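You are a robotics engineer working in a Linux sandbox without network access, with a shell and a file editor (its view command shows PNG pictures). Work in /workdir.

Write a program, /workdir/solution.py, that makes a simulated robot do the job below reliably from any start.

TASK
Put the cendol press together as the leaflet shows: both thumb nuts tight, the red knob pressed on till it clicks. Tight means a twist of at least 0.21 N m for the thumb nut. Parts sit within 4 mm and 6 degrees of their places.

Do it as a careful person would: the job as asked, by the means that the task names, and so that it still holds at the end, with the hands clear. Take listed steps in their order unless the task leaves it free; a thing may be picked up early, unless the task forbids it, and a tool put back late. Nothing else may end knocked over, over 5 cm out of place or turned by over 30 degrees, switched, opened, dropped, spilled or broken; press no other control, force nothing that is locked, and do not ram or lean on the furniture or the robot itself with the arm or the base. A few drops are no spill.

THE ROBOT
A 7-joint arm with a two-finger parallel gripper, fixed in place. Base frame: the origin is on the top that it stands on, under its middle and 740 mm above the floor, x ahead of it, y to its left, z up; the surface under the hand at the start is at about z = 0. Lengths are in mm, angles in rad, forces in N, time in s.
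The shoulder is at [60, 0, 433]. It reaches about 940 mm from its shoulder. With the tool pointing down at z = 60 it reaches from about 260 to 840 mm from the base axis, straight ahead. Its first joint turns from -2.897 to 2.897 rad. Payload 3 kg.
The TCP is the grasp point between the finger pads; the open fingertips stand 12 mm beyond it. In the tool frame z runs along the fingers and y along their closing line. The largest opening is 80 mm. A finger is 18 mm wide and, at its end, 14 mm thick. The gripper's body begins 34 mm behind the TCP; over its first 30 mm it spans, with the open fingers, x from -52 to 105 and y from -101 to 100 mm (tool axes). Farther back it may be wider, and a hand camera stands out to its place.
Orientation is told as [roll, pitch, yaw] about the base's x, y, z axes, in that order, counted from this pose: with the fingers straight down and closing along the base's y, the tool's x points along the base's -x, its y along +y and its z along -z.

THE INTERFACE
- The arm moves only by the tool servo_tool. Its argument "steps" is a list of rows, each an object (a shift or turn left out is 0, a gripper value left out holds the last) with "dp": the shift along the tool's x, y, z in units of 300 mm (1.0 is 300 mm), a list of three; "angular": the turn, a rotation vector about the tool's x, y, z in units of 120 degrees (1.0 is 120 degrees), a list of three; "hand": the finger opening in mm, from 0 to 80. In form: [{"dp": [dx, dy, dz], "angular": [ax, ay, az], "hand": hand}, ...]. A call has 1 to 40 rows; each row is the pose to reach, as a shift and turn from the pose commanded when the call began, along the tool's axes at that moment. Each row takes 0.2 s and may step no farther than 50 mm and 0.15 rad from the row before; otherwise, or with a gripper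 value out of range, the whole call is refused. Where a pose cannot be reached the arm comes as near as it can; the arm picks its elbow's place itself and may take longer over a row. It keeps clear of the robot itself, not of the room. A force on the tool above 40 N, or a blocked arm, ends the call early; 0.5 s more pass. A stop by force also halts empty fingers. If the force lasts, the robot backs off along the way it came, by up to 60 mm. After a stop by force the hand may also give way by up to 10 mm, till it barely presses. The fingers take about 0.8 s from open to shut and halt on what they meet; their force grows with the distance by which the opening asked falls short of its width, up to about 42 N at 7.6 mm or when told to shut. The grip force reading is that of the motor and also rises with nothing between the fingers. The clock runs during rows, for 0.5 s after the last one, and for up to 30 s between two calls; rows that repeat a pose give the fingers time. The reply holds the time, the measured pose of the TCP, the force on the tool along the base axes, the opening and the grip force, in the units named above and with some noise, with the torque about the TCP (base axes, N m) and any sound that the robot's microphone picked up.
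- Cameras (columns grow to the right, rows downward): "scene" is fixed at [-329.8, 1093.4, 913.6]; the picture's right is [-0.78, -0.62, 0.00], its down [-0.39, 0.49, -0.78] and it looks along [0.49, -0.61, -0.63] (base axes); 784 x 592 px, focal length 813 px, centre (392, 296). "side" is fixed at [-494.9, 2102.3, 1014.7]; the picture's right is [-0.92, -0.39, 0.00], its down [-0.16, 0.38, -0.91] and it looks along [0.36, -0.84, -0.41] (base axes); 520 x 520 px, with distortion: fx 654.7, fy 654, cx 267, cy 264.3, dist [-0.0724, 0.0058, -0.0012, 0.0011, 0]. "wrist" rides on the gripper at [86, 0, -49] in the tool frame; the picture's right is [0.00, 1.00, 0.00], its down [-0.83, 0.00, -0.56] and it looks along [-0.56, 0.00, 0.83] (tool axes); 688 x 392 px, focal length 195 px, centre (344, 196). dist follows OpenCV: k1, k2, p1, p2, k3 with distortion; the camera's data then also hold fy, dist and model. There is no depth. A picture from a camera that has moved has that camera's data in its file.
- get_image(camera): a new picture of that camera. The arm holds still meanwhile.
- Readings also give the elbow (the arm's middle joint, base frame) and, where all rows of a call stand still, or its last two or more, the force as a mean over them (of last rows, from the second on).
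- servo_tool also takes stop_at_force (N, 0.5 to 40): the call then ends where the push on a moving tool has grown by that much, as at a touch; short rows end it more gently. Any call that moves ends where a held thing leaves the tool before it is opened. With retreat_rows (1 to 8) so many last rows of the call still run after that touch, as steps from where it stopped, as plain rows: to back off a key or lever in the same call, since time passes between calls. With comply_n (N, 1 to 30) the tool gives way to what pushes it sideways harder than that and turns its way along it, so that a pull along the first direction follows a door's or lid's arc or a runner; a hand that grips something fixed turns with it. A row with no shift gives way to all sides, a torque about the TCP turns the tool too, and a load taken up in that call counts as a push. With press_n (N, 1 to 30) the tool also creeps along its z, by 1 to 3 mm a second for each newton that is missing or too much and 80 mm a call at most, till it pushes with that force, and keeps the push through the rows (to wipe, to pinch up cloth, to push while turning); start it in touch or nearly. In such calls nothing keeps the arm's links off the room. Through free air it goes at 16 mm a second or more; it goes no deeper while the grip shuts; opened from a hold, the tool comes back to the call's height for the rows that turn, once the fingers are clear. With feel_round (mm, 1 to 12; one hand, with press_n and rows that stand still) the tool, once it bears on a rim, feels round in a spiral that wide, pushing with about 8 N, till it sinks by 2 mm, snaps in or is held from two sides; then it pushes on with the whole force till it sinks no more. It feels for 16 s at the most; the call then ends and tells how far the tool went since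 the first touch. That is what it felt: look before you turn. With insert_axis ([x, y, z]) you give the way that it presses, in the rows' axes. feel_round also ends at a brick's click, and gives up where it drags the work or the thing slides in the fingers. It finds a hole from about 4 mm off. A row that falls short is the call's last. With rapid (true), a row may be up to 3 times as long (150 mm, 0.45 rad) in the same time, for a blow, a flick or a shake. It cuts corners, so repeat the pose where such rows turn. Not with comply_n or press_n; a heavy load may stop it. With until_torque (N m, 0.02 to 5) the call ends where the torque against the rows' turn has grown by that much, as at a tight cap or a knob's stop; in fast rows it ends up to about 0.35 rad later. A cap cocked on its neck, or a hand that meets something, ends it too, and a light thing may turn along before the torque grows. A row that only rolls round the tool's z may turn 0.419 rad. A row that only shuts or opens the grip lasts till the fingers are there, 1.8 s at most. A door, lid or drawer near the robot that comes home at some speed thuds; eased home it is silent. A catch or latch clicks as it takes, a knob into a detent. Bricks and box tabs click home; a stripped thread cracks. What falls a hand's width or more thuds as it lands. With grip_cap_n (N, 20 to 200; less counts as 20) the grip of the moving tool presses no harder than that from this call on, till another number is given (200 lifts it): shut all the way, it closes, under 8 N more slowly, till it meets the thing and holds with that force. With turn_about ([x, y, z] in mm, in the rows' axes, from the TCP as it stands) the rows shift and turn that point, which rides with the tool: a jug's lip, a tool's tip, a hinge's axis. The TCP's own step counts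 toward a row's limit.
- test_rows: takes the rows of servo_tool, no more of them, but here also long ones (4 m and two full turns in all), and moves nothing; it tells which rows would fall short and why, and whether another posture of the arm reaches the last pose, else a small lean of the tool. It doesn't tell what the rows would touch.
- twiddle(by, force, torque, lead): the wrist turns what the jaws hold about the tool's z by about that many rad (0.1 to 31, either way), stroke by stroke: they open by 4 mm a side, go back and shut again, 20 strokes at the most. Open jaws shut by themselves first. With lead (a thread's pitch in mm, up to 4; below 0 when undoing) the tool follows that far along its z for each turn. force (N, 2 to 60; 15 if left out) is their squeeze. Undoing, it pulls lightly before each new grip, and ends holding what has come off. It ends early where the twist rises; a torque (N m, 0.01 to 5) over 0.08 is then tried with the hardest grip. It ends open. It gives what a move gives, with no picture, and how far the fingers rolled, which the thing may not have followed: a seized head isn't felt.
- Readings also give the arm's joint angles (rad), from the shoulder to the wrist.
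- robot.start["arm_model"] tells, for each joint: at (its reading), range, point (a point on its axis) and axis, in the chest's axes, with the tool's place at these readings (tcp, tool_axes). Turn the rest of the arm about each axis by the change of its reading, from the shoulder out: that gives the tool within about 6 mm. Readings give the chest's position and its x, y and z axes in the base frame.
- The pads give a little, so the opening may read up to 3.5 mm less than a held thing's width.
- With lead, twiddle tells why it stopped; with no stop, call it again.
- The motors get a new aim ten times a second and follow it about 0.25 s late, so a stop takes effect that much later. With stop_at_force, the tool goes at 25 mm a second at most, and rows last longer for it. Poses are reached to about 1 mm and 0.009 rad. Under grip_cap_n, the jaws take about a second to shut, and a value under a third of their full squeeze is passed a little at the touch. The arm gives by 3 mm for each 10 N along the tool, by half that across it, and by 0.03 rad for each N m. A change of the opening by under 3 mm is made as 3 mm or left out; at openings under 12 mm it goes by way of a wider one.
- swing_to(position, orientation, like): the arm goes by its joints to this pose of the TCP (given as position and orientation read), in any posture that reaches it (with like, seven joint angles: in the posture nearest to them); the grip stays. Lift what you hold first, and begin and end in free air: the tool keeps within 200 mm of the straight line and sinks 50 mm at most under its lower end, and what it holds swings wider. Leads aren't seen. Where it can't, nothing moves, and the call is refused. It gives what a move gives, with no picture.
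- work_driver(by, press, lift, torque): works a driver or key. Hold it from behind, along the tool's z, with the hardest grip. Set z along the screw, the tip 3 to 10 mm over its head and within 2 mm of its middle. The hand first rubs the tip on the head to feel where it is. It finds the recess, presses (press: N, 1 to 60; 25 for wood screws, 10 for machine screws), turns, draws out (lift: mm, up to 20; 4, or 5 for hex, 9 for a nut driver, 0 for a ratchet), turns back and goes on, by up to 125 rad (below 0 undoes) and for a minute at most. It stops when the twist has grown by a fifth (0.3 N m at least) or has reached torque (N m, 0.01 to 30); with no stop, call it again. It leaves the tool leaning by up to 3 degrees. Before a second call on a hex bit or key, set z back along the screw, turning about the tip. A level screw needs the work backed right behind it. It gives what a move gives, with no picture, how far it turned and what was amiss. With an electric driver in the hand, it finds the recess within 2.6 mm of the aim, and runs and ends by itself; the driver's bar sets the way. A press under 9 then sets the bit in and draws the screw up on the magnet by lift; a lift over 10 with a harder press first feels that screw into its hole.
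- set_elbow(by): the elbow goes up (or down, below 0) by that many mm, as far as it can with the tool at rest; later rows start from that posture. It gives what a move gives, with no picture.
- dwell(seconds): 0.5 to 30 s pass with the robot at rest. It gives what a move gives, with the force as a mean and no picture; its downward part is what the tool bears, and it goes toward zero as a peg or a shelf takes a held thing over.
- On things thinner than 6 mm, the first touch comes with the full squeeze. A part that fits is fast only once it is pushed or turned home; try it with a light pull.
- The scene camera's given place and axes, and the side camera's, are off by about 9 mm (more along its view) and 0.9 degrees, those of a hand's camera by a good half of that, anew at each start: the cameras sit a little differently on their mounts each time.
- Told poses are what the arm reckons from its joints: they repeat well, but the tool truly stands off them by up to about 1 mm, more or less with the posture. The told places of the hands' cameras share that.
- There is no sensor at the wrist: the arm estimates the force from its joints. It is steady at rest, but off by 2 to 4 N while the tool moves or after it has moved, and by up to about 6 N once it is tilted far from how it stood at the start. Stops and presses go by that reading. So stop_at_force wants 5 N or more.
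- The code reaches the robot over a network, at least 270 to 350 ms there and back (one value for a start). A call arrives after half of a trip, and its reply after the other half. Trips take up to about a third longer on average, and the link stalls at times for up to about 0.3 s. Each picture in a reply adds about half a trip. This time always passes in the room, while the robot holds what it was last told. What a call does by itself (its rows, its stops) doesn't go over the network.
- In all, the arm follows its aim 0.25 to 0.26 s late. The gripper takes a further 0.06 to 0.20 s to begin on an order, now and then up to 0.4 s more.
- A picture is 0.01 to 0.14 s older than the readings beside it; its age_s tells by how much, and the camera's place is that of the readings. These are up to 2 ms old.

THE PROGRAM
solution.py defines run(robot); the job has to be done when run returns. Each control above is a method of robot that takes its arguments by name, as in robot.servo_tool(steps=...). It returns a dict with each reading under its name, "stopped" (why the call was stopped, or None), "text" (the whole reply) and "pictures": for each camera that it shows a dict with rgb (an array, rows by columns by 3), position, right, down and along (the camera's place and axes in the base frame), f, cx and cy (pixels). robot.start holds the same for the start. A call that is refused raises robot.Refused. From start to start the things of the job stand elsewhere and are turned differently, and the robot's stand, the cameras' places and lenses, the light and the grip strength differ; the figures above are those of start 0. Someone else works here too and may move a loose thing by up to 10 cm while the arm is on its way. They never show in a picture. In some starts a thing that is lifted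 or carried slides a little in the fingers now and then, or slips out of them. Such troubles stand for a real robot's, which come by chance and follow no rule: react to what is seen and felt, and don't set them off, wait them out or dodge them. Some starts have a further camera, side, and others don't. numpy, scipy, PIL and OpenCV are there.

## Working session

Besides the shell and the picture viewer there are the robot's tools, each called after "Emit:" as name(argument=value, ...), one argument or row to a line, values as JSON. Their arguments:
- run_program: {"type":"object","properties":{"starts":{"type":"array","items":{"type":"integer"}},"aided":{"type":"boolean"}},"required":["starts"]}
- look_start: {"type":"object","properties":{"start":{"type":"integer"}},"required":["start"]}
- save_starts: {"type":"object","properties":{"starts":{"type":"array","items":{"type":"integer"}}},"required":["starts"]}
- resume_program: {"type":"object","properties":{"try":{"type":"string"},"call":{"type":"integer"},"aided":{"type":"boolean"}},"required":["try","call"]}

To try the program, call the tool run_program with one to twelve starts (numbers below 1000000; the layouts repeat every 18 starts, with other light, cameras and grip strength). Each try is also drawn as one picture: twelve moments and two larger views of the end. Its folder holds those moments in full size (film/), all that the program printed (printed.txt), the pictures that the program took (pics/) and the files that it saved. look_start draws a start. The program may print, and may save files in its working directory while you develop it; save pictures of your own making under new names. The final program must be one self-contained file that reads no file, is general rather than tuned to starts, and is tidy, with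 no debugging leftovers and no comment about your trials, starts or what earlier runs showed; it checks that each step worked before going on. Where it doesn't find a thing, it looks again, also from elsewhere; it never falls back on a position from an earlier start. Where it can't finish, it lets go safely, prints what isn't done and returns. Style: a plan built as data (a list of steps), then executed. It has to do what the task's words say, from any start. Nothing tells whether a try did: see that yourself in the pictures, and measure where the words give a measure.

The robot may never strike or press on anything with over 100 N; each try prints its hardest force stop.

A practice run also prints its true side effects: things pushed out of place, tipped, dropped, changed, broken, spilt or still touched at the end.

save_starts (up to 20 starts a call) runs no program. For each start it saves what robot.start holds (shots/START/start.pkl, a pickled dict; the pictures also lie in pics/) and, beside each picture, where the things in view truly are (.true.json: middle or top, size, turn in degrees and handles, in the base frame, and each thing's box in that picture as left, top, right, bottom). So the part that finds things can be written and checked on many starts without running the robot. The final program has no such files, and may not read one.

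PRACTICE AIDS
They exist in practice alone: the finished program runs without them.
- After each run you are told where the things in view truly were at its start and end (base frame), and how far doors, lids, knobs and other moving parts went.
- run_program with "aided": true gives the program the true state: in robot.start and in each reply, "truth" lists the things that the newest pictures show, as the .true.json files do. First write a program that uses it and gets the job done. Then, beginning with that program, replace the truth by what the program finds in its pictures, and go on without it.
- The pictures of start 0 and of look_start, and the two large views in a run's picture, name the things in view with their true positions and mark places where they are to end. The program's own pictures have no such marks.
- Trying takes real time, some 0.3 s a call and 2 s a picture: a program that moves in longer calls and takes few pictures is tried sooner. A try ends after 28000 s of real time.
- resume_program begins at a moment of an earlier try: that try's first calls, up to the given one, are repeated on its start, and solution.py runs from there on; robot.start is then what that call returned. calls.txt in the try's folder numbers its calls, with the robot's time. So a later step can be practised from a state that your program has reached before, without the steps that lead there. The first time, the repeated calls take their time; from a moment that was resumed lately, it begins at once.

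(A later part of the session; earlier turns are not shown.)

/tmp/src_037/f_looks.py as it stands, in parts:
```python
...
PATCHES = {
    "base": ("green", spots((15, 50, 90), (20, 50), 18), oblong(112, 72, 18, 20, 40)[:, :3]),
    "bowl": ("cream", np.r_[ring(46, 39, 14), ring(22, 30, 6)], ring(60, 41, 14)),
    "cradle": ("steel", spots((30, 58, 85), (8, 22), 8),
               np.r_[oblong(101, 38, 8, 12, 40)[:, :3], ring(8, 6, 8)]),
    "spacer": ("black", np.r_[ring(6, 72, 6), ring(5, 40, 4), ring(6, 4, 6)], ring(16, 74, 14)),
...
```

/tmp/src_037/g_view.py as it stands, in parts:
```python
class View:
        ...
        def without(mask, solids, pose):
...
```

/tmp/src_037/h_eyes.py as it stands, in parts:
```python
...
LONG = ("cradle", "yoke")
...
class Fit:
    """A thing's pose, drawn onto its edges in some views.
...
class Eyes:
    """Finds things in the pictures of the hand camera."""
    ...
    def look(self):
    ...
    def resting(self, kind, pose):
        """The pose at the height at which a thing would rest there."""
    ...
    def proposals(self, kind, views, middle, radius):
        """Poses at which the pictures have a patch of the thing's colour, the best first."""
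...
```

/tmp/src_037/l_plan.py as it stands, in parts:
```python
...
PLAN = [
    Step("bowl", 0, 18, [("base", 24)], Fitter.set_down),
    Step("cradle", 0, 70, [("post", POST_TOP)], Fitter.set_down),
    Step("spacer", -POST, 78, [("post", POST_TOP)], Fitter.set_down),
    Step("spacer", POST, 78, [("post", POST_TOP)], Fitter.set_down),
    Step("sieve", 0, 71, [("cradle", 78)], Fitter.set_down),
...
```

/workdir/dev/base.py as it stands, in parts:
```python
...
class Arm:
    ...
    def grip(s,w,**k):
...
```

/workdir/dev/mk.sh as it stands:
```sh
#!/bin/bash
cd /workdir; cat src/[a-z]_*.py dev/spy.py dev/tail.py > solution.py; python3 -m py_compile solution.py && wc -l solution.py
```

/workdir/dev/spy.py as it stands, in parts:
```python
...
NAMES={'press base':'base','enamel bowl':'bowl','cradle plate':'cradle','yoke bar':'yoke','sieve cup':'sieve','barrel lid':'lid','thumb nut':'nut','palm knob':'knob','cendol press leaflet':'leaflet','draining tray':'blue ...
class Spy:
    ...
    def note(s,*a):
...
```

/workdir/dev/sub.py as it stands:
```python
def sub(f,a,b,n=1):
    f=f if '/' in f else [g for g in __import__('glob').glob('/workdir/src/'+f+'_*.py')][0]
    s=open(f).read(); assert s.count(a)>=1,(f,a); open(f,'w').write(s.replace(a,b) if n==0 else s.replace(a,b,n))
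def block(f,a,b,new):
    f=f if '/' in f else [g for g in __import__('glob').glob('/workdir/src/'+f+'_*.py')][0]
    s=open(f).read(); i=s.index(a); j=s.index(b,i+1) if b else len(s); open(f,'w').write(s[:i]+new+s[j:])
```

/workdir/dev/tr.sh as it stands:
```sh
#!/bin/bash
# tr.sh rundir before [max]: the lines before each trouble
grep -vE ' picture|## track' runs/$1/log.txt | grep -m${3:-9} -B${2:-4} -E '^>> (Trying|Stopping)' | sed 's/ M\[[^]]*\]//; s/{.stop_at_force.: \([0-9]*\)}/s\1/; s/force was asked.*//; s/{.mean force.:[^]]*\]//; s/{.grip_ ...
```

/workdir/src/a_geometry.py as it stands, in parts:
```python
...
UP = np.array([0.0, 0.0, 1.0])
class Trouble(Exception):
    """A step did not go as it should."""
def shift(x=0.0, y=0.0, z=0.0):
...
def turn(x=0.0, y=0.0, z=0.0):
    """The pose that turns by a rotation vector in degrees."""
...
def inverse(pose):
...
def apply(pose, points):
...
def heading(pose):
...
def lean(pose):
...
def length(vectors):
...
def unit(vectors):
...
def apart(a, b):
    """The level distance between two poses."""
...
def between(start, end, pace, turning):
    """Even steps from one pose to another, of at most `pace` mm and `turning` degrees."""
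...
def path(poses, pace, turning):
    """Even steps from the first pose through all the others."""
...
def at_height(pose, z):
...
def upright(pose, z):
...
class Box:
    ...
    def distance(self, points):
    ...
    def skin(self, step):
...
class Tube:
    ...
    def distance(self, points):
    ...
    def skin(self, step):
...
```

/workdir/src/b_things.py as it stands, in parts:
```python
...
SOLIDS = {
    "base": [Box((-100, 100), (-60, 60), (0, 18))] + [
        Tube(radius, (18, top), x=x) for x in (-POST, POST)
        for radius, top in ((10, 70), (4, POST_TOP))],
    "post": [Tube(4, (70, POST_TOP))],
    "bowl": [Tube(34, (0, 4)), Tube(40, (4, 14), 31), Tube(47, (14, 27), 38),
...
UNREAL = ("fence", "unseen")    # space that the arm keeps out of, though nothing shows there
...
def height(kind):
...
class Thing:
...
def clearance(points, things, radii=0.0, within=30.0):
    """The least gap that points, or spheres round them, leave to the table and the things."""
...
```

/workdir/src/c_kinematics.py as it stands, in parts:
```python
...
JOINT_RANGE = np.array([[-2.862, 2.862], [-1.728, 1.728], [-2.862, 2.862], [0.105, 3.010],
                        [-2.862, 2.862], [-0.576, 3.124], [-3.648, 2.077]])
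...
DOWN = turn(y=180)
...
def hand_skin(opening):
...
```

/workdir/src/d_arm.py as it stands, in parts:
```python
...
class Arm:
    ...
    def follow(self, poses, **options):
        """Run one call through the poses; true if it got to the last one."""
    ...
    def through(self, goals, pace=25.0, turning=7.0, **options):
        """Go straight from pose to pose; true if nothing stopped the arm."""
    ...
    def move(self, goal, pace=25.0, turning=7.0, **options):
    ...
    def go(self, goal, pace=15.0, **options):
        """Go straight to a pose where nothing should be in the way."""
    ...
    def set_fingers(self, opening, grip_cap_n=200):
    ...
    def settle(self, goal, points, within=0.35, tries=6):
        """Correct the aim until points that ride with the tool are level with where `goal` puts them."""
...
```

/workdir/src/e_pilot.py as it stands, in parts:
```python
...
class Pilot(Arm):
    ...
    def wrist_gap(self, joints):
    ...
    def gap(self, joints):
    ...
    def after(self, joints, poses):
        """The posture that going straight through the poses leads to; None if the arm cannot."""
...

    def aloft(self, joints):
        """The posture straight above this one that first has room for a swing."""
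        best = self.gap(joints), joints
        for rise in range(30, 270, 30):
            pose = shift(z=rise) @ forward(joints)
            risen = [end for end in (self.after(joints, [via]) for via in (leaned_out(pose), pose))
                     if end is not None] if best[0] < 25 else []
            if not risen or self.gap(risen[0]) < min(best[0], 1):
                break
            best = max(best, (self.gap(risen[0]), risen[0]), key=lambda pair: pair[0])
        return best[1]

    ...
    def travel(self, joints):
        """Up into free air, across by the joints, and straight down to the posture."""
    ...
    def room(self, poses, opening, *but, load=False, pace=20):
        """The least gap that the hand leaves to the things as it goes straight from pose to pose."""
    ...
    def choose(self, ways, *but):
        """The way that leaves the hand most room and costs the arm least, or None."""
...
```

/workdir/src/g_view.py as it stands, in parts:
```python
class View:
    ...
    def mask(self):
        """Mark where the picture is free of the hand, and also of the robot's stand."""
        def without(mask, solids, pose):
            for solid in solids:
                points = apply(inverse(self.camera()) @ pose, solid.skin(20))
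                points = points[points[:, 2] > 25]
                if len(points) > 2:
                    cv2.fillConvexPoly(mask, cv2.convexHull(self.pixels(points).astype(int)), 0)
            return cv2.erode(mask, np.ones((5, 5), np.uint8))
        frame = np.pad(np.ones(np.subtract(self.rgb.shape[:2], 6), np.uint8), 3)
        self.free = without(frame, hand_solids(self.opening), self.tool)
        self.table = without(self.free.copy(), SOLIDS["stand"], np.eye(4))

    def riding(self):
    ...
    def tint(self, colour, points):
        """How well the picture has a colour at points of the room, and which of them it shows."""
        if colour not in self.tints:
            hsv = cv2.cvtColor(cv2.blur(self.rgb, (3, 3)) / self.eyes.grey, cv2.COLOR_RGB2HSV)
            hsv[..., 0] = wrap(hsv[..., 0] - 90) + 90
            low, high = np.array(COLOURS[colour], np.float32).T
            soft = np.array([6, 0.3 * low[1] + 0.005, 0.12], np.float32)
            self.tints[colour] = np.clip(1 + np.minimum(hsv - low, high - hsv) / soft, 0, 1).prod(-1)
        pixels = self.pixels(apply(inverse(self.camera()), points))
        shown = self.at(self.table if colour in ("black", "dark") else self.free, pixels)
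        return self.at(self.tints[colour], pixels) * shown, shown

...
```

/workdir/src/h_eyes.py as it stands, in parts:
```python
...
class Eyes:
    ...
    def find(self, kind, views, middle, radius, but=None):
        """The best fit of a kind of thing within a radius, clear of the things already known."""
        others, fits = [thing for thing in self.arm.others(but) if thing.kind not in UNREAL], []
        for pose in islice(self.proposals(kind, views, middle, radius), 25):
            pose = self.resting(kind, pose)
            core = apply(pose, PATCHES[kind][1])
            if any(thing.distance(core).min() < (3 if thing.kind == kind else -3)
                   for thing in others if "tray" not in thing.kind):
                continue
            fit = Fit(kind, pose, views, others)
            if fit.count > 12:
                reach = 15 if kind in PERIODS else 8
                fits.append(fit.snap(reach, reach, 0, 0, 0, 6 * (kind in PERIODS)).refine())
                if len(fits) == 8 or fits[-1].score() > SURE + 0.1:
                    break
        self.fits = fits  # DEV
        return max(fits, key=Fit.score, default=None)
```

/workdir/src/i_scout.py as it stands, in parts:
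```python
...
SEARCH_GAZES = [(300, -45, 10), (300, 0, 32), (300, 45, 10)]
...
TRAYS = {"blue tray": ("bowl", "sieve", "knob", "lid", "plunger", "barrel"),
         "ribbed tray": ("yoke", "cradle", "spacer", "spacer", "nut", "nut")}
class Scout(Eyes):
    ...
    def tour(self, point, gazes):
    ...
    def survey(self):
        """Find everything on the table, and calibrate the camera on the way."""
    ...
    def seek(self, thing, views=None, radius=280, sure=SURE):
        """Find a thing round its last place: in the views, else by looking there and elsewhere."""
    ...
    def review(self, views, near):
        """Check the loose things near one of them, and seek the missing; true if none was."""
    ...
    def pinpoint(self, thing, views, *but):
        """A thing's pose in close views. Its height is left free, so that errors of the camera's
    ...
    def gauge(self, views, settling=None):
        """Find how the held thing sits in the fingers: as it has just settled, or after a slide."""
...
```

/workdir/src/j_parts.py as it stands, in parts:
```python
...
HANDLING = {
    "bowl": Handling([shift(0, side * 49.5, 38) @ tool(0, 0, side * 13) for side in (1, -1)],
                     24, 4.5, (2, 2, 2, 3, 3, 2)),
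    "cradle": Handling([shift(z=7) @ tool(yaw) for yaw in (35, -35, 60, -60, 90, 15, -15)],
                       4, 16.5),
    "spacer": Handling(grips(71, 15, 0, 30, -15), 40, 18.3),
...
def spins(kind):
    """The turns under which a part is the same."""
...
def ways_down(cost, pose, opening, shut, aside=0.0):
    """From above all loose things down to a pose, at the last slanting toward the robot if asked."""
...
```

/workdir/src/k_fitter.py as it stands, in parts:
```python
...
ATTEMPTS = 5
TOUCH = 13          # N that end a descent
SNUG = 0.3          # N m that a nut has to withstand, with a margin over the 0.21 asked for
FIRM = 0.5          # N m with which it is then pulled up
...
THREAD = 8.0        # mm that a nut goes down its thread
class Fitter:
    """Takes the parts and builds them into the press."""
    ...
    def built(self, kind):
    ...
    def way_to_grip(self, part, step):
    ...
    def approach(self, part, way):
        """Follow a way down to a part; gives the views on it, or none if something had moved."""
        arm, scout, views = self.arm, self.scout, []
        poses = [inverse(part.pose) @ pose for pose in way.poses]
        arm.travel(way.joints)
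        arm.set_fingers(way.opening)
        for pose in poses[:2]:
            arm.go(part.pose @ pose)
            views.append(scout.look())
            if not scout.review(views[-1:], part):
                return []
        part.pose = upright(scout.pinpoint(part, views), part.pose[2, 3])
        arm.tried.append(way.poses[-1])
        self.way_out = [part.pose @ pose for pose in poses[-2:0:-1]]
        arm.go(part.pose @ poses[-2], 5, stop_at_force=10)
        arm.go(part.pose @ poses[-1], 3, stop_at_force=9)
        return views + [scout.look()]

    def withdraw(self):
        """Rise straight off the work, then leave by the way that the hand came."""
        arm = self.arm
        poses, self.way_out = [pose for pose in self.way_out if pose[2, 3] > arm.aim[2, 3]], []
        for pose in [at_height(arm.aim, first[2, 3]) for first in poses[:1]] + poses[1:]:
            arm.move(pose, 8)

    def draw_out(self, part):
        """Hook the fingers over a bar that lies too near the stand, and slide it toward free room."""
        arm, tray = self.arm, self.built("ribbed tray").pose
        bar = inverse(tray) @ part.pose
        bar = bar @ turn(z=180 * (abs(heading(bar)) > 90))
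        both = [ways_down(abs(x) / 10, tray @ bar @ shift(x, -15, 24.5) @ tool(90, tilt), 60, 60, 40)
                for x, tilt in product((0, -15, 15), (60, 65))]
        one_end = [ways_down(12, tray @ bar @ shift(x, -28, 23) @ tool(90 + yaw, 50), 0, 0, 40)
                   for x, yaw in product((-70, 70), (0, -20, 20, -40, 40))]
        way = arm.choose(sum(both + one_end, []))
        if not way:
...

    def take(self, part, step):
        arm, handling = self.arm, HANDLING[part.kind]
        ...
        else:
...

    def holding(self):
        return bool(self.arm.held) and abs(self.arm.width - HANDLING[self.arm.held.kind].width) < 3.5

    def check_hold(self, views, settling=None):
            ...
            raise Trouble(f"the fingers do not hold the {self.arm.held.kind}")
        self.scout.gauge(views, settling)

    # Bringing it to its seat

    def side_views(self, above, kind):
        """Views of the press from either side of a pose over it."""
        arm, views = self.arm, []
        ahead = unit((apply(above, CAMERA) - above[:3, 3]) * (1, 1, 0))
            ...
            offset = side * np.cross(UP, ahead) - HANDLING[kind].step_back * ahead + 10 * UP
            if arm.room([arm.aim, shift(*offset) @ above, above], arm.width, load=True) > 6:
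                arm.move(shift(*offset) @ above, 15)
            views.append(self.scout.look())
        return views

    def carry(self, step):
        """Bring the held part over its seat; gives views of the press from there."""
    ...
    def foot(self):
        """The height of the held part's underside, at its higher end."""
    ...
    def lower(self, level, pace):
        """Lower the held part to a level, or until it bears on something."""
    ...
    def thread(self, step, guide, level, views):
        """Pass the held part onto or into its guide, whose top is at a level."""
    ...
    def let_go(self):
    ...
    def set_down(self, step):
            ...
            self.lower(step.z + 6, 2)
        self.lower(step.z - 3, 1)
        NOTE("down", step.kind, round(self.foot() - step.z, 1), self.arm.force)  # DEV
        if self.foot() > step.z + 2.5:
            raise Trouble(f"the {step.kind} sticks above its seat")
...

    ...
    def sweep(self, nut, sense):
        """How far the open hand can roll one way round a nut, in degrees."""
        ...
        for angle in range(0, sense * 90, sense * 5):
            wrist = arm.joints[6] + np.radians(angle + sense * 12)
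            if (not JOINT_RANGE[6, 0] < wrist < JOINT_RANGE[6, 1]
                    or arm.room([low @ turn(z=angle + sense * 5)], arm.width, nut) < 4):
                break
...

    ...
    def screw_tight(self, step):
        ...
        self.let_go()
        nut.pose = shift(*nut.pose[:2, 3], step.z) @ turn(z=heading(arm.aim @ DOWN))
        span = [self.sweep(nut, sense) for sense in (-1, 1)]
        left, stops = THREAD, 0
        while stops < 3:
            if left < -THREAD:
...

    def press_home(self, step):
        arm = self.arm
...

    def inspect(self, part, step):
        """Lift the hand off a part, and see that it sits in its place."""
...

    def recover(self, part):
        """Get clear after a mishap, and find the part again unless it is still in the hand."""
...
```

```bash
cd /workdir && python3 - <<'E'
import sys; sys.path.insert(0,'dev')
from sub import *
# view masks
sub('g','''        """Mark where the picture is free of the hand, and also of the robot's stand."""''','''        """Mark where the picture is free of the hand, also of its load, and also of the stand."""''')
sub('g','''        self.table = without(self.free.copy(), SOLIDS["stand"], np.eye(4))
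''','''        self.open = self.free
        for load in self.load:
            self.open = without(self.open.copy(), SOLIDS[load.kind], load.pose)
        self.table = without(self.open.copy(), SOLIDS["stand"], np.eye(4))
''')
sub('g','else self.free, pixels)','else self.open, pixels)')
# base with riders
block('h','        others, fits = [thing','            if fit.count > 12','''        riders = [thing for thing in self.arm.things if thing.seat is not None and kind == "base"]
        others, fits = [thing for thing in self.arm.others(but, *riders) if thing.kind not in UNREAL], []
        for pose in islice(self.proposals(kind, views, middle, radius), 25):
            pose = self.resting(kind, pose)
            core = apply(pose, PATCHES[kind][1])
            if any(thing.distance(core).min() < (3 if thing.kind == kind else -3)
                   for thing in others if "tray" not in thing.kind):
                continue
            fit = Fit(kind, pose, views, others + [Thing(part.kind, pose @ part.seat) for part in riders])
''')
sub('k','''        arm.travel(way.joints)
        arm.set_fingers(way.opening)
''','''        arm.tried.append(way.poses[-1])
        arm.travel(way.joints)
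        arm.set_fingers(way.opening)
''')
sub('k','''        arm.tried.append(way.poses[-1])
        self.way_out = [part.pose @ pose for pose in poses[-2:0:-1]]
''','''        self.way_out = [part.pose @ pose for pose in poses[-2::-1]]
''')
block('k','    def withdraw','    def draw_out','''    def withdraw(self):
        """Rise straight off the work, then leave by the way that the hand came."""
        arm = self.arm
        poses = [pose for pose in self.way_out if pose[2, 3] > arm.aim[2, 3]]
        for pose in [at_height(arm.aim, first[2, 3]) for first in poses[:1]] + poses[1:]:
            arm.go(pose, 8, stop_at_force=LIFT)
        self.way_out = []

''')
block('k','    def take','    def holding','''    def grip(self, part, step):
        arm, handling = self.arm, HANDLING[part.kind]
        for _ in range(6):
            way = self.way_to_grip(part, step)
            if not way and part.kind == "yoke":
                self.draw_out(part)
            elif not way:
                raise Trouble(f"the hand has no room at the {part.kind}")
            elif views := self.approach(part, way):
                break
        else:
            raise Trouble(f"the hand did not get to the {part.kind}")
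        seen = self.scout.pinpoint(part, views)
        arm.settle(upright(seen, part.pose[2, 3]) @ inverse(part.pose) @ arm.aim, [(0, 0, 0)], 1)
        arm.set_fingers(handling.gripping)
        arm.held, arm.hold = part, inverse(arm.pose) @ seen
        self.check_hold([self.scout.look()], handling.play)

''')
sub('k','''            if arm.room([arm.aim, shift(*offset) @ above, above], arm.width, load=True) > 6:
                arm.move(shift(*offset) @ above, 15)
''','''            for aside in (shift(*(share * offset)) @ above for share in (1, 0.5)):
                if arm.can_pass([aside, above]):
                    arm.go(aside)
                    break
''')
sub('e','''    def aloft(''','''    def can_pass(self, poses):
        """Whether the arm has the reach and the room to go straight through the poses."""
        ends = [self.after(self.joints, poses[:count + 1]) for count in range(len(poses))]
        return (all(end is not None and self.wrist_gap(end) > 10 for end in ends)
                and self.room([self.aim] + poses, self.width, load=True) > 6)

    def aloft(''')
sub('k','SNUG = 0.3 ','LIFT = 22           # N that end a withdrawal\nSNUG = 0.3 ')
E
grep -n "def carry" -A22 src/k_fitter.py | head -5; sed -n '/def leaned_out/,/return leaned/p' src/c_kinematics.py
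```

```text
139:    def carry(self, step):
140-        """Bring the held part over its seat; gives views of the press from there."""
141-        arm, scout = self.arm, self.scout
142-        for _ in range(3):
143-            way = arm.choose(self.ways_to_seat(step, arm.hold))
def leaned_out(pose):
    """The pose, leaned away from the robot until the arm need not fold up to reach it."""
    axis = unit(np.cross(UP, pose[:3, 3] - SHOULDER))
    for angle in range(0, 45, 3):
        leaned = shift(*pose[:3, 3]) @ turn(*(angle * axis)) @ shift(*-pose[:3, 3]) @ pose
        shoulder = apply(inverse(leaned), SHOULDER)
        if length(WRIST_TO_TCP + (length(shoulder[:2]), 0, shoulder[2])) > 240:
            break
    return leaned
```

```bash
cd /workdir && python3 - <<'E'
import sys; sys.path.insert(0,'dev')
from sub import *
sub('k','''            arm.go(pose, 8, stop_at_force=LIFT)
''','''            if arm.gap(arm.joints) > 12 and not arm.can_pass([pose]):
                break
            arm.go(pose, 8, stop_at_force=LIFT)
''')
sub('k','then leave by the way that the hand came.','then leave by the way that the hand came, as far as it is free.')
sub('k','''            arm.travel(way.joints)
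            views = self.side_views''','''            arm.tried.append(way.poses[-1])
            arm.travel(way.joints)
            views = self.side_views''')
sub('k','''                arm.tried.append(way.poses[-1])
                self.way_out = way.poses[:1]
''','''                if abs(arm.joints - way.joints).max() > 0.15:
                    arm.travel(way.joints)
                self.way_out = way.poses[:1]
''')
sub('k','''        self.lower(step.z - 3, 1)
''','''        self.lower(step.z - 1.5, 1)
''')
sub('k','if self.foot() > step.z + 2.5:','if (self.arm.pose @ self.arm.hold)[2, 3] > step.z + 3:')
sub('k','''            wrist = arm.joints[6] + np.radians(angle + sense * 12)
            if (not JOINT_RANGE[6, 0] < wrist < JOINT_RANGE[6, 1]
''','''            if (arm.after(arm.joints, [low @ turn(z=angle + sense * 12)]) is None
''')
sub('k','''        nut.pose = shift(*nut.pose[:2, 3], step.z) @ turn(z=heading(arm.aim @ DOWN))
        span = [self.sweep(nut, sense) for sense in (-1, 1)]
        left, stops = THREAD, 0
''','''        left, stops = min(nut.pose[2, 3] - step.z + 1, THREAD), 0
        nut.pose = shift(*nut.pose[:2, 3], step.z) @ turn(z=heading(arm.aim @ DOWN))
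        span = [self.sweep(nut, sense) for sense in (-1, 1)]
        if span[1] - span[0] < 30:
            raise Trouble("the hand has no room to turn the nut")
''')
block('k','    def press_home','    def inspect','''    def push(self, depth):
        """Push straight down, a millimetre at a time; true once something has clicked."""
        arm, rest = self.arm, self.arm.force[2]
        for _ in range(int(depth)):
            if "snap" in arm.heard or arm.force[2] - rest > PUSH:
                break
            arm.follow([shift(z=-1) @ arm.aim] * 3)
        return "snap" in arm.heard

    def press_home(self, step):
        """Press the knob on; should it slide up in the grip, press it with the shut fingers."""
        arm, knob = self.arm, self.arm.held
        clicked = self.push(self.foot() - step.z + 9)
        self.let_go()
        if not clicked:
            tips = apply(arm.aim, hand_skin(0))
            tip = tips[tips[:, 2] < tips[:, 2].min() + 1].mean(0)
            over = shift(*knob.pose[:2, 3], step.z + height("knob") + 7) @ shift(*-tip) @ arm.aim
            arm.through([at_height(arm.aim, over[2, 3]), over], 8)
            arm.set_fingers(0)
            clicked = self.push(20)
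        knob.pose = at_height(knob.pose, step.z)
        if not clicked:
            raise Trouble("the knob did not click")

''')
sub('k','SNUG = 0.3 ','PUSH = 30           # N that end a push\nSNUG = 0.3 ')
block('k','    def recover',None,'''    def threaded(self, step):
        """Whether the held part has passed its last guide."""
        pose = self.arm.pose @ self.arm.hold
        return apart(pose, self.seat(step)) < 4 and lean(pose) < 15 and self.foot() < step.guides[-1][1] - 2

    def fit(self, part, step):
        arm = self.arm
        self.grip(part, step)
        if self.threaded(step):
            self.way_out = [shift(z=step.guides[0][1] + 14 - self.foot()) @ arm.aim]
        else:
            self.withdraw()
            self.check_hold([self.scout.look()])
            views = self.carry(step)
            for guide, level in step.guides:
                self.thread(step, guide, level, views)
        step.finish(self, step)
        self.inspect(part, step)

    # When something goes wrong

    def set_aside(self):
        """Stand the held part on a free spot of a tray."""
        arm, part, handling = self.arm, self.arm.held, HANDLING[self.arm.held.kind]
        spots = [self.built("ribbed tray").pose @ shift(0, y, 19) for y in (-8, -22)] * (part.kind in LONG)
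        spots += [self.built(tray).pose @ shift(x, y, 4)
                  for tray, x, y in product(TRAYS, (-70, 0, 70), (-70, 0, 70))]
        for _ in range(3):
            free = [spot @ spin for spot in spots for spin in spins(part.kind)[::1 if part.kind in LONG else 3]
                    if clearance(apply(shift(z=4) @ spot, skin(part.kind)), arm.others()) > 3]
            way = arm.choose(sum((ways_down(apart(pose, part.pose) / 200, pose @ inverse(arm.hold),
                                            handling.released, handling.width) for pose in free), []))
            if not way:
                break
            part.pose = way.poses[-1] @ arm.hold
            arm.travel(way.joints)
            if self.scout.review([self.scout.look()], part):
                self.way_out = way.poses[-2::-1]
                arm.through(way.poses[1:] + [shift(z=-4) @ way.poses[-1]], 4, stop_at_force=TOUCH)
                self.let_go()
                return self.withdraw()
        raise Trouble(f"there is no place to put the {part.kind} down")

    def get_clear(self):
        """Take the hand out of the work, and put down what it holds."""
        arm = self.arm
        if self.holding():
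            try:
                self.withdraw()
                return self.set_aside()
            except Trouble:
                if self.holding():
                    self.way_out = self.way_out or [arm.aim]
                    self.lower(0, 4)
        if arm.held:
            self.let_go()
        self.withdraw()

    def build(self, step):
        """Do one step of the plan, in several attempts if need be."""
        arm = self.arm
        arm.tried, arm.heard, self.scout.unmoved = [], "", set()
        part = min((thing for thing in arm.things if thing.kind == step.kind and thing.seat is None),
                   key=lambda thing: apart(thing.pose, self.seat(step)))
        for attempt in range(ATTEMPTS):
            try:
                if attempt:
                    self.get_clear()
                    self.scout.seek(part)
                return self.fit(part, step)
            except Trouble as trouble:
                print(f"Trying again: {trouble}.")
        raise Trouble(f"the {step.kind} could not be fitted")


''')
sub('k','''        self.scout.gauge(views, settling)
''','''        self.scout.gauge(views, settling)
        pinched = inverse(self.arm.hold)[:3, 3]
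        if settling:
            self.pinched = pinched
        elif length(pinched - self.pinched) > 7:
            raise Trouble(f"the {self.arm.held.kind} has slid too far in the fingers")
''')
sub('k','''        self.way_out = []

    def seat''','''        self.way_out = []       # poses by which the hand leaves its work
        self.pinched = None     # the point of the held part at which the fingers shut

    def seat''')
E
cat > dev/dropexp.py <<'E'

def run(robot):
    import traceback
    spy=Spy(robot); F=Fitter(spy); arm=F.arm; sc=F.scout; look=Eyes.look; cur={'k':'survey'}
    def look2(self):
        a=self.arm; spy.tag=cur['k']
        spy.extra=dict(mount=self.mount,told=self.told_mount,grey=getattr(self,'grey',None),hold=a.hold,held=a.things.index(a.held) if a.held else None,things=[(t.kind,t.pose,t.seat) for t in a.things])
        return look(self)
    Eyes.look=look2
    rng=np.random.default_rng(int(abs(robot.start['position'][0])*10))
    sc.survey()
    F.draw=False
    for i,step in enumerate(PLAN):
        try:
            cur['k']='take'; arm.tried=[]
            part=min((t for t in arm.things if t.kind==step.kind and not getattr(t,'done',0)),key=lambda t:apart(t.pose,F.seat(step))); part.done=1
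            F.grip(part,step); F.withdraw()
            f=rng.uniform(0,0.7); d=(F.seat(step)-arm.aim)[:3,3]*(f,f,0)
            for g in (1,.5,0):
                goal=shift(*(g*d))@shift(z=rng.uniform(-70,10))@arm.aim
                if arm.can_pass([goal]): arm.move(goal); break
            part.pose=arm.pose@arm.hold; arm.opening=HANDLING[part.kind].released
            arm.follow(between(arm.aim,shift(*(unit(d)*30+10*UP))@arm.aim,10,5)); arm.held=None; spy.dwell(seconds=3)
            arm.things.remove(part); sc.unmoved=set()
            cur['k']=f'fallen{i}{step.kind}'; spy.note('DROP',i,step.kind,part.pose[:3,3].round().tolist())
            sc.tour(part.pose[:3,3],SEARCH_GAZES)
            T=[t for t in spy.truth if NAMES.get(t['name'],t['name'])==step.kind]
            T=[t for t in T if all(length(t['centre'][:2]-o.pose[:2,3])>6 for o in arm.things if o.kind==step.kind)]
            if T:
                t=min(T,key=lambda t:length(t['centre'][:2]-part.pose[:2,3])); print(step.kind,'h',round(part.pose[2,3]),'went',round(length(t['centre'][:2]-part.pose[:2,3])),'tilt',t['tilt'],t['foot_top_z'])
                cur['k']=f'close{i}{step.kind}'
                sc.tour(np.array(t['centre']),[(210,-50,25),(200,0,21),(210,50,25)])
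            else: print(step.kind,'lost')
        except Trouble as e:
            print(step.kind,e)
            try: F.get_clear()
            except Trouble: pass
        except Exception: print(traceback.format_exc()[-600:]); return
E
dev/mk.sh
```

```text
1837 solution.py
```

Emit:
run_program(
  starts=[0,7,9,11],
  aided=true,
)

```text
start 0: the program ran to its end; ended at 1549 s after 771 calls; force stops 0; side effects: none; picture: runs/042_start0/film.png
truly, at the start (base frame, mm): press base middle [264.0, 263.0, 89.0], turned -74.0 degrees; enamel bowl middle [345.0, 516.0, 24.0], turned 147.0 degrees; spacer middle [321.0, 117.0, 41.0], turned 26.0 degrees; spacer middle [319.0, -43.0, 41.0], turned -59.0 degrees; cradle plate middle [263.0, 10.0, 23.0], turned -90.0 degrees; yoke bar middle [190.0, 10.0, 25.0], turned -90.0 degrees; sieve cup middle [225.0, 623.0, 15.0], turned -86.0 degrees; barrel middle [384.0, 633.0, 34.0], turned -86.0 degrees; plunger middle [304.0, 628.0, 78.0], turned -86.0 degrees; barrel lid middle [228.0, 516.0, 12.0], turned -73.0 degrees; thumb nut middle [341.0, 39.0, 12.0], turned 89.0 degrees; thumb nut middle [360.0, -18.0, 12.0], turned -90.0 degrees; palm knob middle [212.0, 440.0, 20.0], turned 16.0 degrees; cendol press leaflet middle [563.0, 278.0, 133.0], turned -91.0 degrees; ribbed tray middle [285.0, 10.0, 10.0], turned -90.0 degrees
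truly, at the end (base frame, mm): press base middle [264.0, 263.0, 89.0], turned -74.0 degrees; enamel bowl middle [265.0, 264.0, 38.0], turned -146.0 degrees; spacer middle [284.0, 190.0, 115.0], turned 43.0 degrees; spacer middle [244.0, 337.0, 115.0], turned 6.0 degrees; cradle plate middle [264.0, 264.0, 74.0], turned -74.0 degrees; yoke bar middle [264.0, 264.0, 158.0], turned 106.0 degrees; sieve cup middle [264.0, 264.0, 82.0], turned -10.0 degrees; barrel middle [264.0, 264.0, 112.0], turned 9.0 degrees; plunger middle [265.0, 264.0, 156.0], turned -168.0 degrees; barrel lid middle [265.0, 264.0, 144.0], turned -31.0 degrees; thumb nut middle [284.0, 190.0, 172.0], turned -90.0 degrees; thumb nut middle [243.0, 336.0, 172.0], turned 39.0 degrees; palm knob middle [265.0, 264.0, 238.0], turned 42.0 degrees; cendol press leaflet middle [563.0, 278.0, 133.0], turned -91.0 degrees; ribbed tray middle [285.0, 10.0, 10.0], turned -90.0 degrees; draining tray middle [305.0, 546.0, 7.0], turned -86.0 degrees
Trying again: the fingers do not hold the nut.
The press is assembled.

start 7: the program ran to its end; ended at 1454 s after 778 calls; force stops 0; side effects: none; picture: runs/042_start7/film.png
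truly, at the start (base frame, mm): press base middle [437.0, -8.0, 89.0], turned -52.0 degrees; enamel bowl middle [555.0, 100.0, 24.0], turned -95.0 degrees; spacer middle [234.0, -216.0, 41.0], turned 158.0 degrees; spacer middle [271.0, -73.0, 37.0], turned 112.0 degrees; cradle plate middle [193.0, -179.0, 23.0], turned -135.0 degrees; yoke bar middle [141.0, -127.0, 25.0], turned -135.0 degrees; sieve cup middle [600.0, 286.0, 15.0], turned -141.0 degrees; barrel middle [700.0, 161.0, 34.0], turned -141.0 degrees; plunger middle [636.0, 208.0, 78.0], turned 4.0 degrees; barrel lid middle [536.0, 235.0, 12.0], turned -141.0 degrees; thumb nut middle [281.0, -228.0, 12.0], turned -135.0 degrees; thumb nut middle [242.0, -267.0, 12.0], turned -135.0 degrees; palm knob middle [438.0, 178.0, 20.0], turned 70.0 degrees; cendol press leaflet middle [530.0, -251.0, 133.0], turned -136.0 degrees; ribbed tray middle [209.0, -194.0, 10.0], turned -135.0 degrees; draining tray middle [583.0, 176.0, 7.0], turned -141.0 degrees
truly, at the end (base frame, mm): press base middle [437.0, -8.0, 89.0], turned -52.0 degrees; enamel bowl middle [438.0, -9.0, 38.0], turned -56.0 degrees; spacer middle [390.0, 51.0, 115.0], turned -157.0 degrees; spacer middle [484.0, -69.0, 115.0], turned 120.0 degrees; cradle plate middle [436.0, -9.0, 74.0], turned 128.0 degrees; yoke bar middle [437.0, -9.0, 158.0], turned -52.0 degrees; sieve cup middle [436.0, -9.0, 82.0], turned -113.0 degrees; barrel middle [436.0, -10.0, 112.0], turned -123.0 degrees; plunger middle [437.0, -10.0, 156.0], turned -37.0 degrees; barrel lid middle [437.0, -9.0, 144.0], turned -178.0 degrees; thumb nut middle [484.0, -68.0, 172.0], turned 144.0 degrees; thumb nut middle [390.0, 51.0, 172.0], turned -73.0 degrees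; palm knob middle [437.0, -10.0, 238.0], turned 38.0 degrees; cendol press leaflet middle [530.0, -251.0, 133.0], turned -136.0 degrees; draining tray middle [583.0, 176.0, 7.0], turned -141.0 degrees; ribbed tray middle [209.0, -195.0, 10.0], turned -135.0 degrees
The press is assembled.

start 9: the program ran to its end; ended at 1064 s after 597 calls; force stops 0; side effects: press nut is still touched; picture: runs/042_start9/film.png
truly, at the start (base frame, mm): press base middle [317.0, 180.0, 89.0], turned 178.0 degrees; enamel bowl middle [362.0, 344.0, 24.0], turned 64.0 degrees; spacer middle [325.0, 33.0, 41.0], turned -28.0 degrees; spacer middle [322.0, -135.0, 41.0], turned -134.0 degrees; cradle plate middle [259.0, -63.0, 23.0], turned -88.0 degrees; yoke bar middle [186.0, -66.0, 25.0], turned -88.0 degrees; sieve cup middle [237.0, 519.0, 15.0], turned -94.0 degrees; barrel middle [397.0, 508.0, 34.0], turned -94.0 degrees; plunger middle [317.0, 513.0, 78.0], turned -94.0 degrees; barrel lid middle [240.0, 424.0, 12.0], turned 158.0 degrees; thumb nut middle [355.0, -32.0, 12.0], turned -88.0 degrees; thumb nut middle [357.0, -88.0, 12.0], turned -88.0 degrees; palm knob middle [227.0, 355.0, 20.0], turned -94.0 degrees; draining tray middle [307.0, 432.0, 7.0], turned -94.0 degrees; green napkin middle [288.0, 690.0, 15.0], its own corners [[259.0, 669.0, 1.0], [233.0, 700.0, 30.0], [226.0, 751.0, 3.0], [384.0, 616.0, 1.0]], 29% lying open
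truly, at the end (base frame, mm): press base middle [317.0, 180.0, 89.0], turned 178.0 degrees; enamel bowl middle [315.0, 179.0, 38.0], turned 3.0 degrees; spacer middle [241.0, 182.0, 115.0], turned 14.0 degrees; spacer middle [393.0, 177.0, 115.0], turned -84.0 degrees; cradle plate middle [316.0, 180.0, 74.0], turned -2.0 degrees; yoke bar middle [317.0, 180.0, 158.0], turned 178.0 degrees; sieve cup middle [317.0, 181.0, 82.0], turned -73.0 degrees; barrel middle [316.0, 181.0, 112.0], turned -76.0 degrees; plunger middle [316.0, 180.0, 156.0], turned 104.0 degrees; barrel lid middle [316.0, 181.0, 144.0], turned -174.0 degrees; thumb nut middle [351.0, 384.0, 232.0], turned 127.0 degrees; thumb nut middle [357.0, -88.0, 12.0], turned -88.0 degrees; palm knob middle [228.0, 356.0, 20.0], turned -94.0 degrees; draining tray middle [308.0, 434.0, 7.0], turned -94.0 degrees; cendol press leaflet middle [559.0, 101.0, 133.0], turned -90.0 degrees; green napkin middle [288.0, 690.0, 15.0], its own corners [[259.0, 669.0, 1.0], [233.0, 700.0, 30.0], [226.0, 751.0, 3.0], [384.0, 616.0, 1.0]], 29% lying open
Trying again: the arm was stopped on its way.
Trying again: the fingers do not hold the nut.
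Trying again: the arm was stopped on its way.
Trying again: the arm was stopped on its way.
Trying again: the arm was stopped on its way.
Stopping: the nut could not be fitted. Not fitted: nut, nut, knob.

start 11: the program ran to its end; ended at 680 s after 361 calls; force stops 0; side effects: press sieve is still touched; picture: runs/042_start11/film.png
truly, at the start (base frame, mm): press base middle [293.0, 179.0, 89.0], turned -169.0 degrees; enamel bowl middle [334.0, 360.0, 24.0], turned 0.0 degrees; spacer middle [320.0, -177.0, 41.0], turned 143.0 degrees; spacer middle [319.0, -130.0, 41.0], turned 66.0 degrees; cradle plate middle [263.0, -90.0, 23.0], turned -90.0 degrees; yoke bar middle [190.0, -90.0, 25.0], turned -90.0 degrees; sieve cup middle [217.0, 530.0, 15.0], turned -90.0 degrees; barrel middle [377.0, 530.0, 34.0], turned -90.0 degrees; plunger middle [290.0, 488.0, 78.0], turned 168.0 degrees; barrel lid middle [218.0, 448.0, 12.0], turned -90.0 degrees; thumb nut middle [360.0, -62.0, 12.0], turned -90.0 degrees; thumb nut middle [360.0, -118.0, 12.0], turned -90.0 degrees; palm knob middle [218.0, 366.0, 20.0], turned -90.0 degrees; cendol press leaflet middle [553.0, 200.0, 133.0], turned -88.0 degrees; draining tray middle [293.0, 448.0, 7.0], turned -90.0 degrees
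truly, at the end (base frame, mm): press base middle [293.0, 179.0, 89.0], turned -169.0 degrees; enamel bowl middle [293.0, 180.0, 38.0], turned -61.0 degrees; spacer middle [368.0, 193.0, 115.0], turned 177.0 degrees; spacer middle [218.0, 164.0, 115.0], turned 166.0 degrees; cradle plate middle [294.0, 179.0, 74.0], turned 11.0 degrees; yoke bar middle [190.0, -90.0, 25.0], turned -90.0 degrees; sieve cup middle [394.0, 365.0, 199.0], turned -36.0 degrees; barrel middle [377.0, 531.0, 34.0], turned -90.0 degrees; plunger middle [290.0, 488.0, 78.0], turned 168.0 degrees; barrel lid middle [218.0, 448.0, 12.0], turned -90.0 degrees; thumb nut middle [360.0, -62.0, 12.0], turned -90.0 degrees; thumb nut middle [360.0, -118.0, 12.0], turned -90.0 degrees; palm knob middle [218.0, 366.0, 20.0], turned -90.0 degrees; draining tray middle [293.0, 448.0, 7.0], turned -90.0 degrees; cendol press leaflet middle [553.0, 200.0, 133.0], turned -88.0 degrees; green napkin middle [288.0, 690.0, 15.0], its own corners [[259.0, 669.0, 1.0], [233.0, 700.0, 30.0], [226.0, 751.0, 3.0], [384.0, 616.0, 1.0]], 29% lying open
Trying again: the arm was stopped on its way.
Trying again: the arm was stopped on its way.
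Trying again: the arm was stopped on its way.
Trying again: the arm was stopped on its way.
Trying again: the arm was stopped on its way.
Stopping: the sieve could not be fitted. Not fitted: sieve, barrel, plunger, lid, yoke, nut, nut, knob.
```

```bash
cd /workdir && ls && ls runs | tail -8 && wc -l src/*.py && W=330 dev/tr.sh 042_start9 4 3
```

```text
__pycache__
dev
pics
runs
shots
solution.py
src
start0
v
041_start17
041_start7
041_start8
041_start9
042_start0
042_start11
042_start7
042_start9
  154 src/a_geometry.py
   86 src/b_things.py
  154 src/c_kinematics.py
   79 src/d_arm.py
  204 src/e_pilot.py
   98 src/f_looks.py
  147 src/g_view.py
  200 src/h_eyes.py
  143 src/i_scout.py
   64 src/j_parts.py
  401 src/k_fitter.py
   37 src/l_plan.py
 1767 total
469 t792.6 servo14 s22 p[355.7,-31.7,189.8] o[-.087,.126,-.705] F[.4,1.1,-.4] w29.2/29.0 q[-.06,-.08,-.05,2.94,-.01,.43,.6] 
gauge nut 39 .68 .3 [.03 -. .08 .04 -.49 .01] err [-.6 .8 3.4]
471 t799.8 swing p[413.9,-11.2,187.8] o[.147,-.185,-.373] F[.6,1.6,-.4] w29.2/28.8 q[-.66,.11,.83,2.85,1.2,-.06,-.68] 
REFUSED swing_to it found no way there; nothing moved [-1.3 .32 1.77 2.74 2.51 -.54 -2.07] [291. 63. 238.]
>> Trying again: the arm was stopped on its way.
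--
497 t857.7 servo6 s9 p[372.9,358.8,20.9] o[.003,.002,1.218] F[.9,1.0,.6] w44.3/.0 q[.84,.76,.01,2.31,-.04,.08,-.33] 
MOVED nut [373. 359. 12.] [363. 449. 12.] tilt 0
pinpoint nut 186 .6 [. -.01 .05 . -. .] err [9.9 -89.6 .]
499 t859.6 servo1 p[372.9,358.9,21.1] o[.003,.002,1.218] F[.9,1.1,.7] w0.0/22.9 q[.84,.76,.01,2.31,-.04,.08,-.33] }
>> Trying again: the fingers do not hold the nut.
--
gauge nut 37 .67 .1 [.08 .04 -.07 .09 -.29 -.] err [-.9 .6 .1]
527 t915.2 swing p[313.8,569.5,189.6] o[.002,.002,1.396] F[.7,-.2,-.6] w28.1/29.4 q[1.1,.57,.06,1.93,-.05,.65,-.21] 
528 t918.5 swing p[467.6,379.2,239.2] o[.482,.431,-.871] F[1.3,1.3,-1.8] w28.1/29.0 q[-.1,.44,.91,2.34,1.25,.05,.42] 
REFUSED swing_to it found no way there; nothing moved [-1.31 .3 1.78 2.75 2.52 -.54 1.07] [290. 64. 239.]
>> Trying again: the arm was stopped on its way.
```

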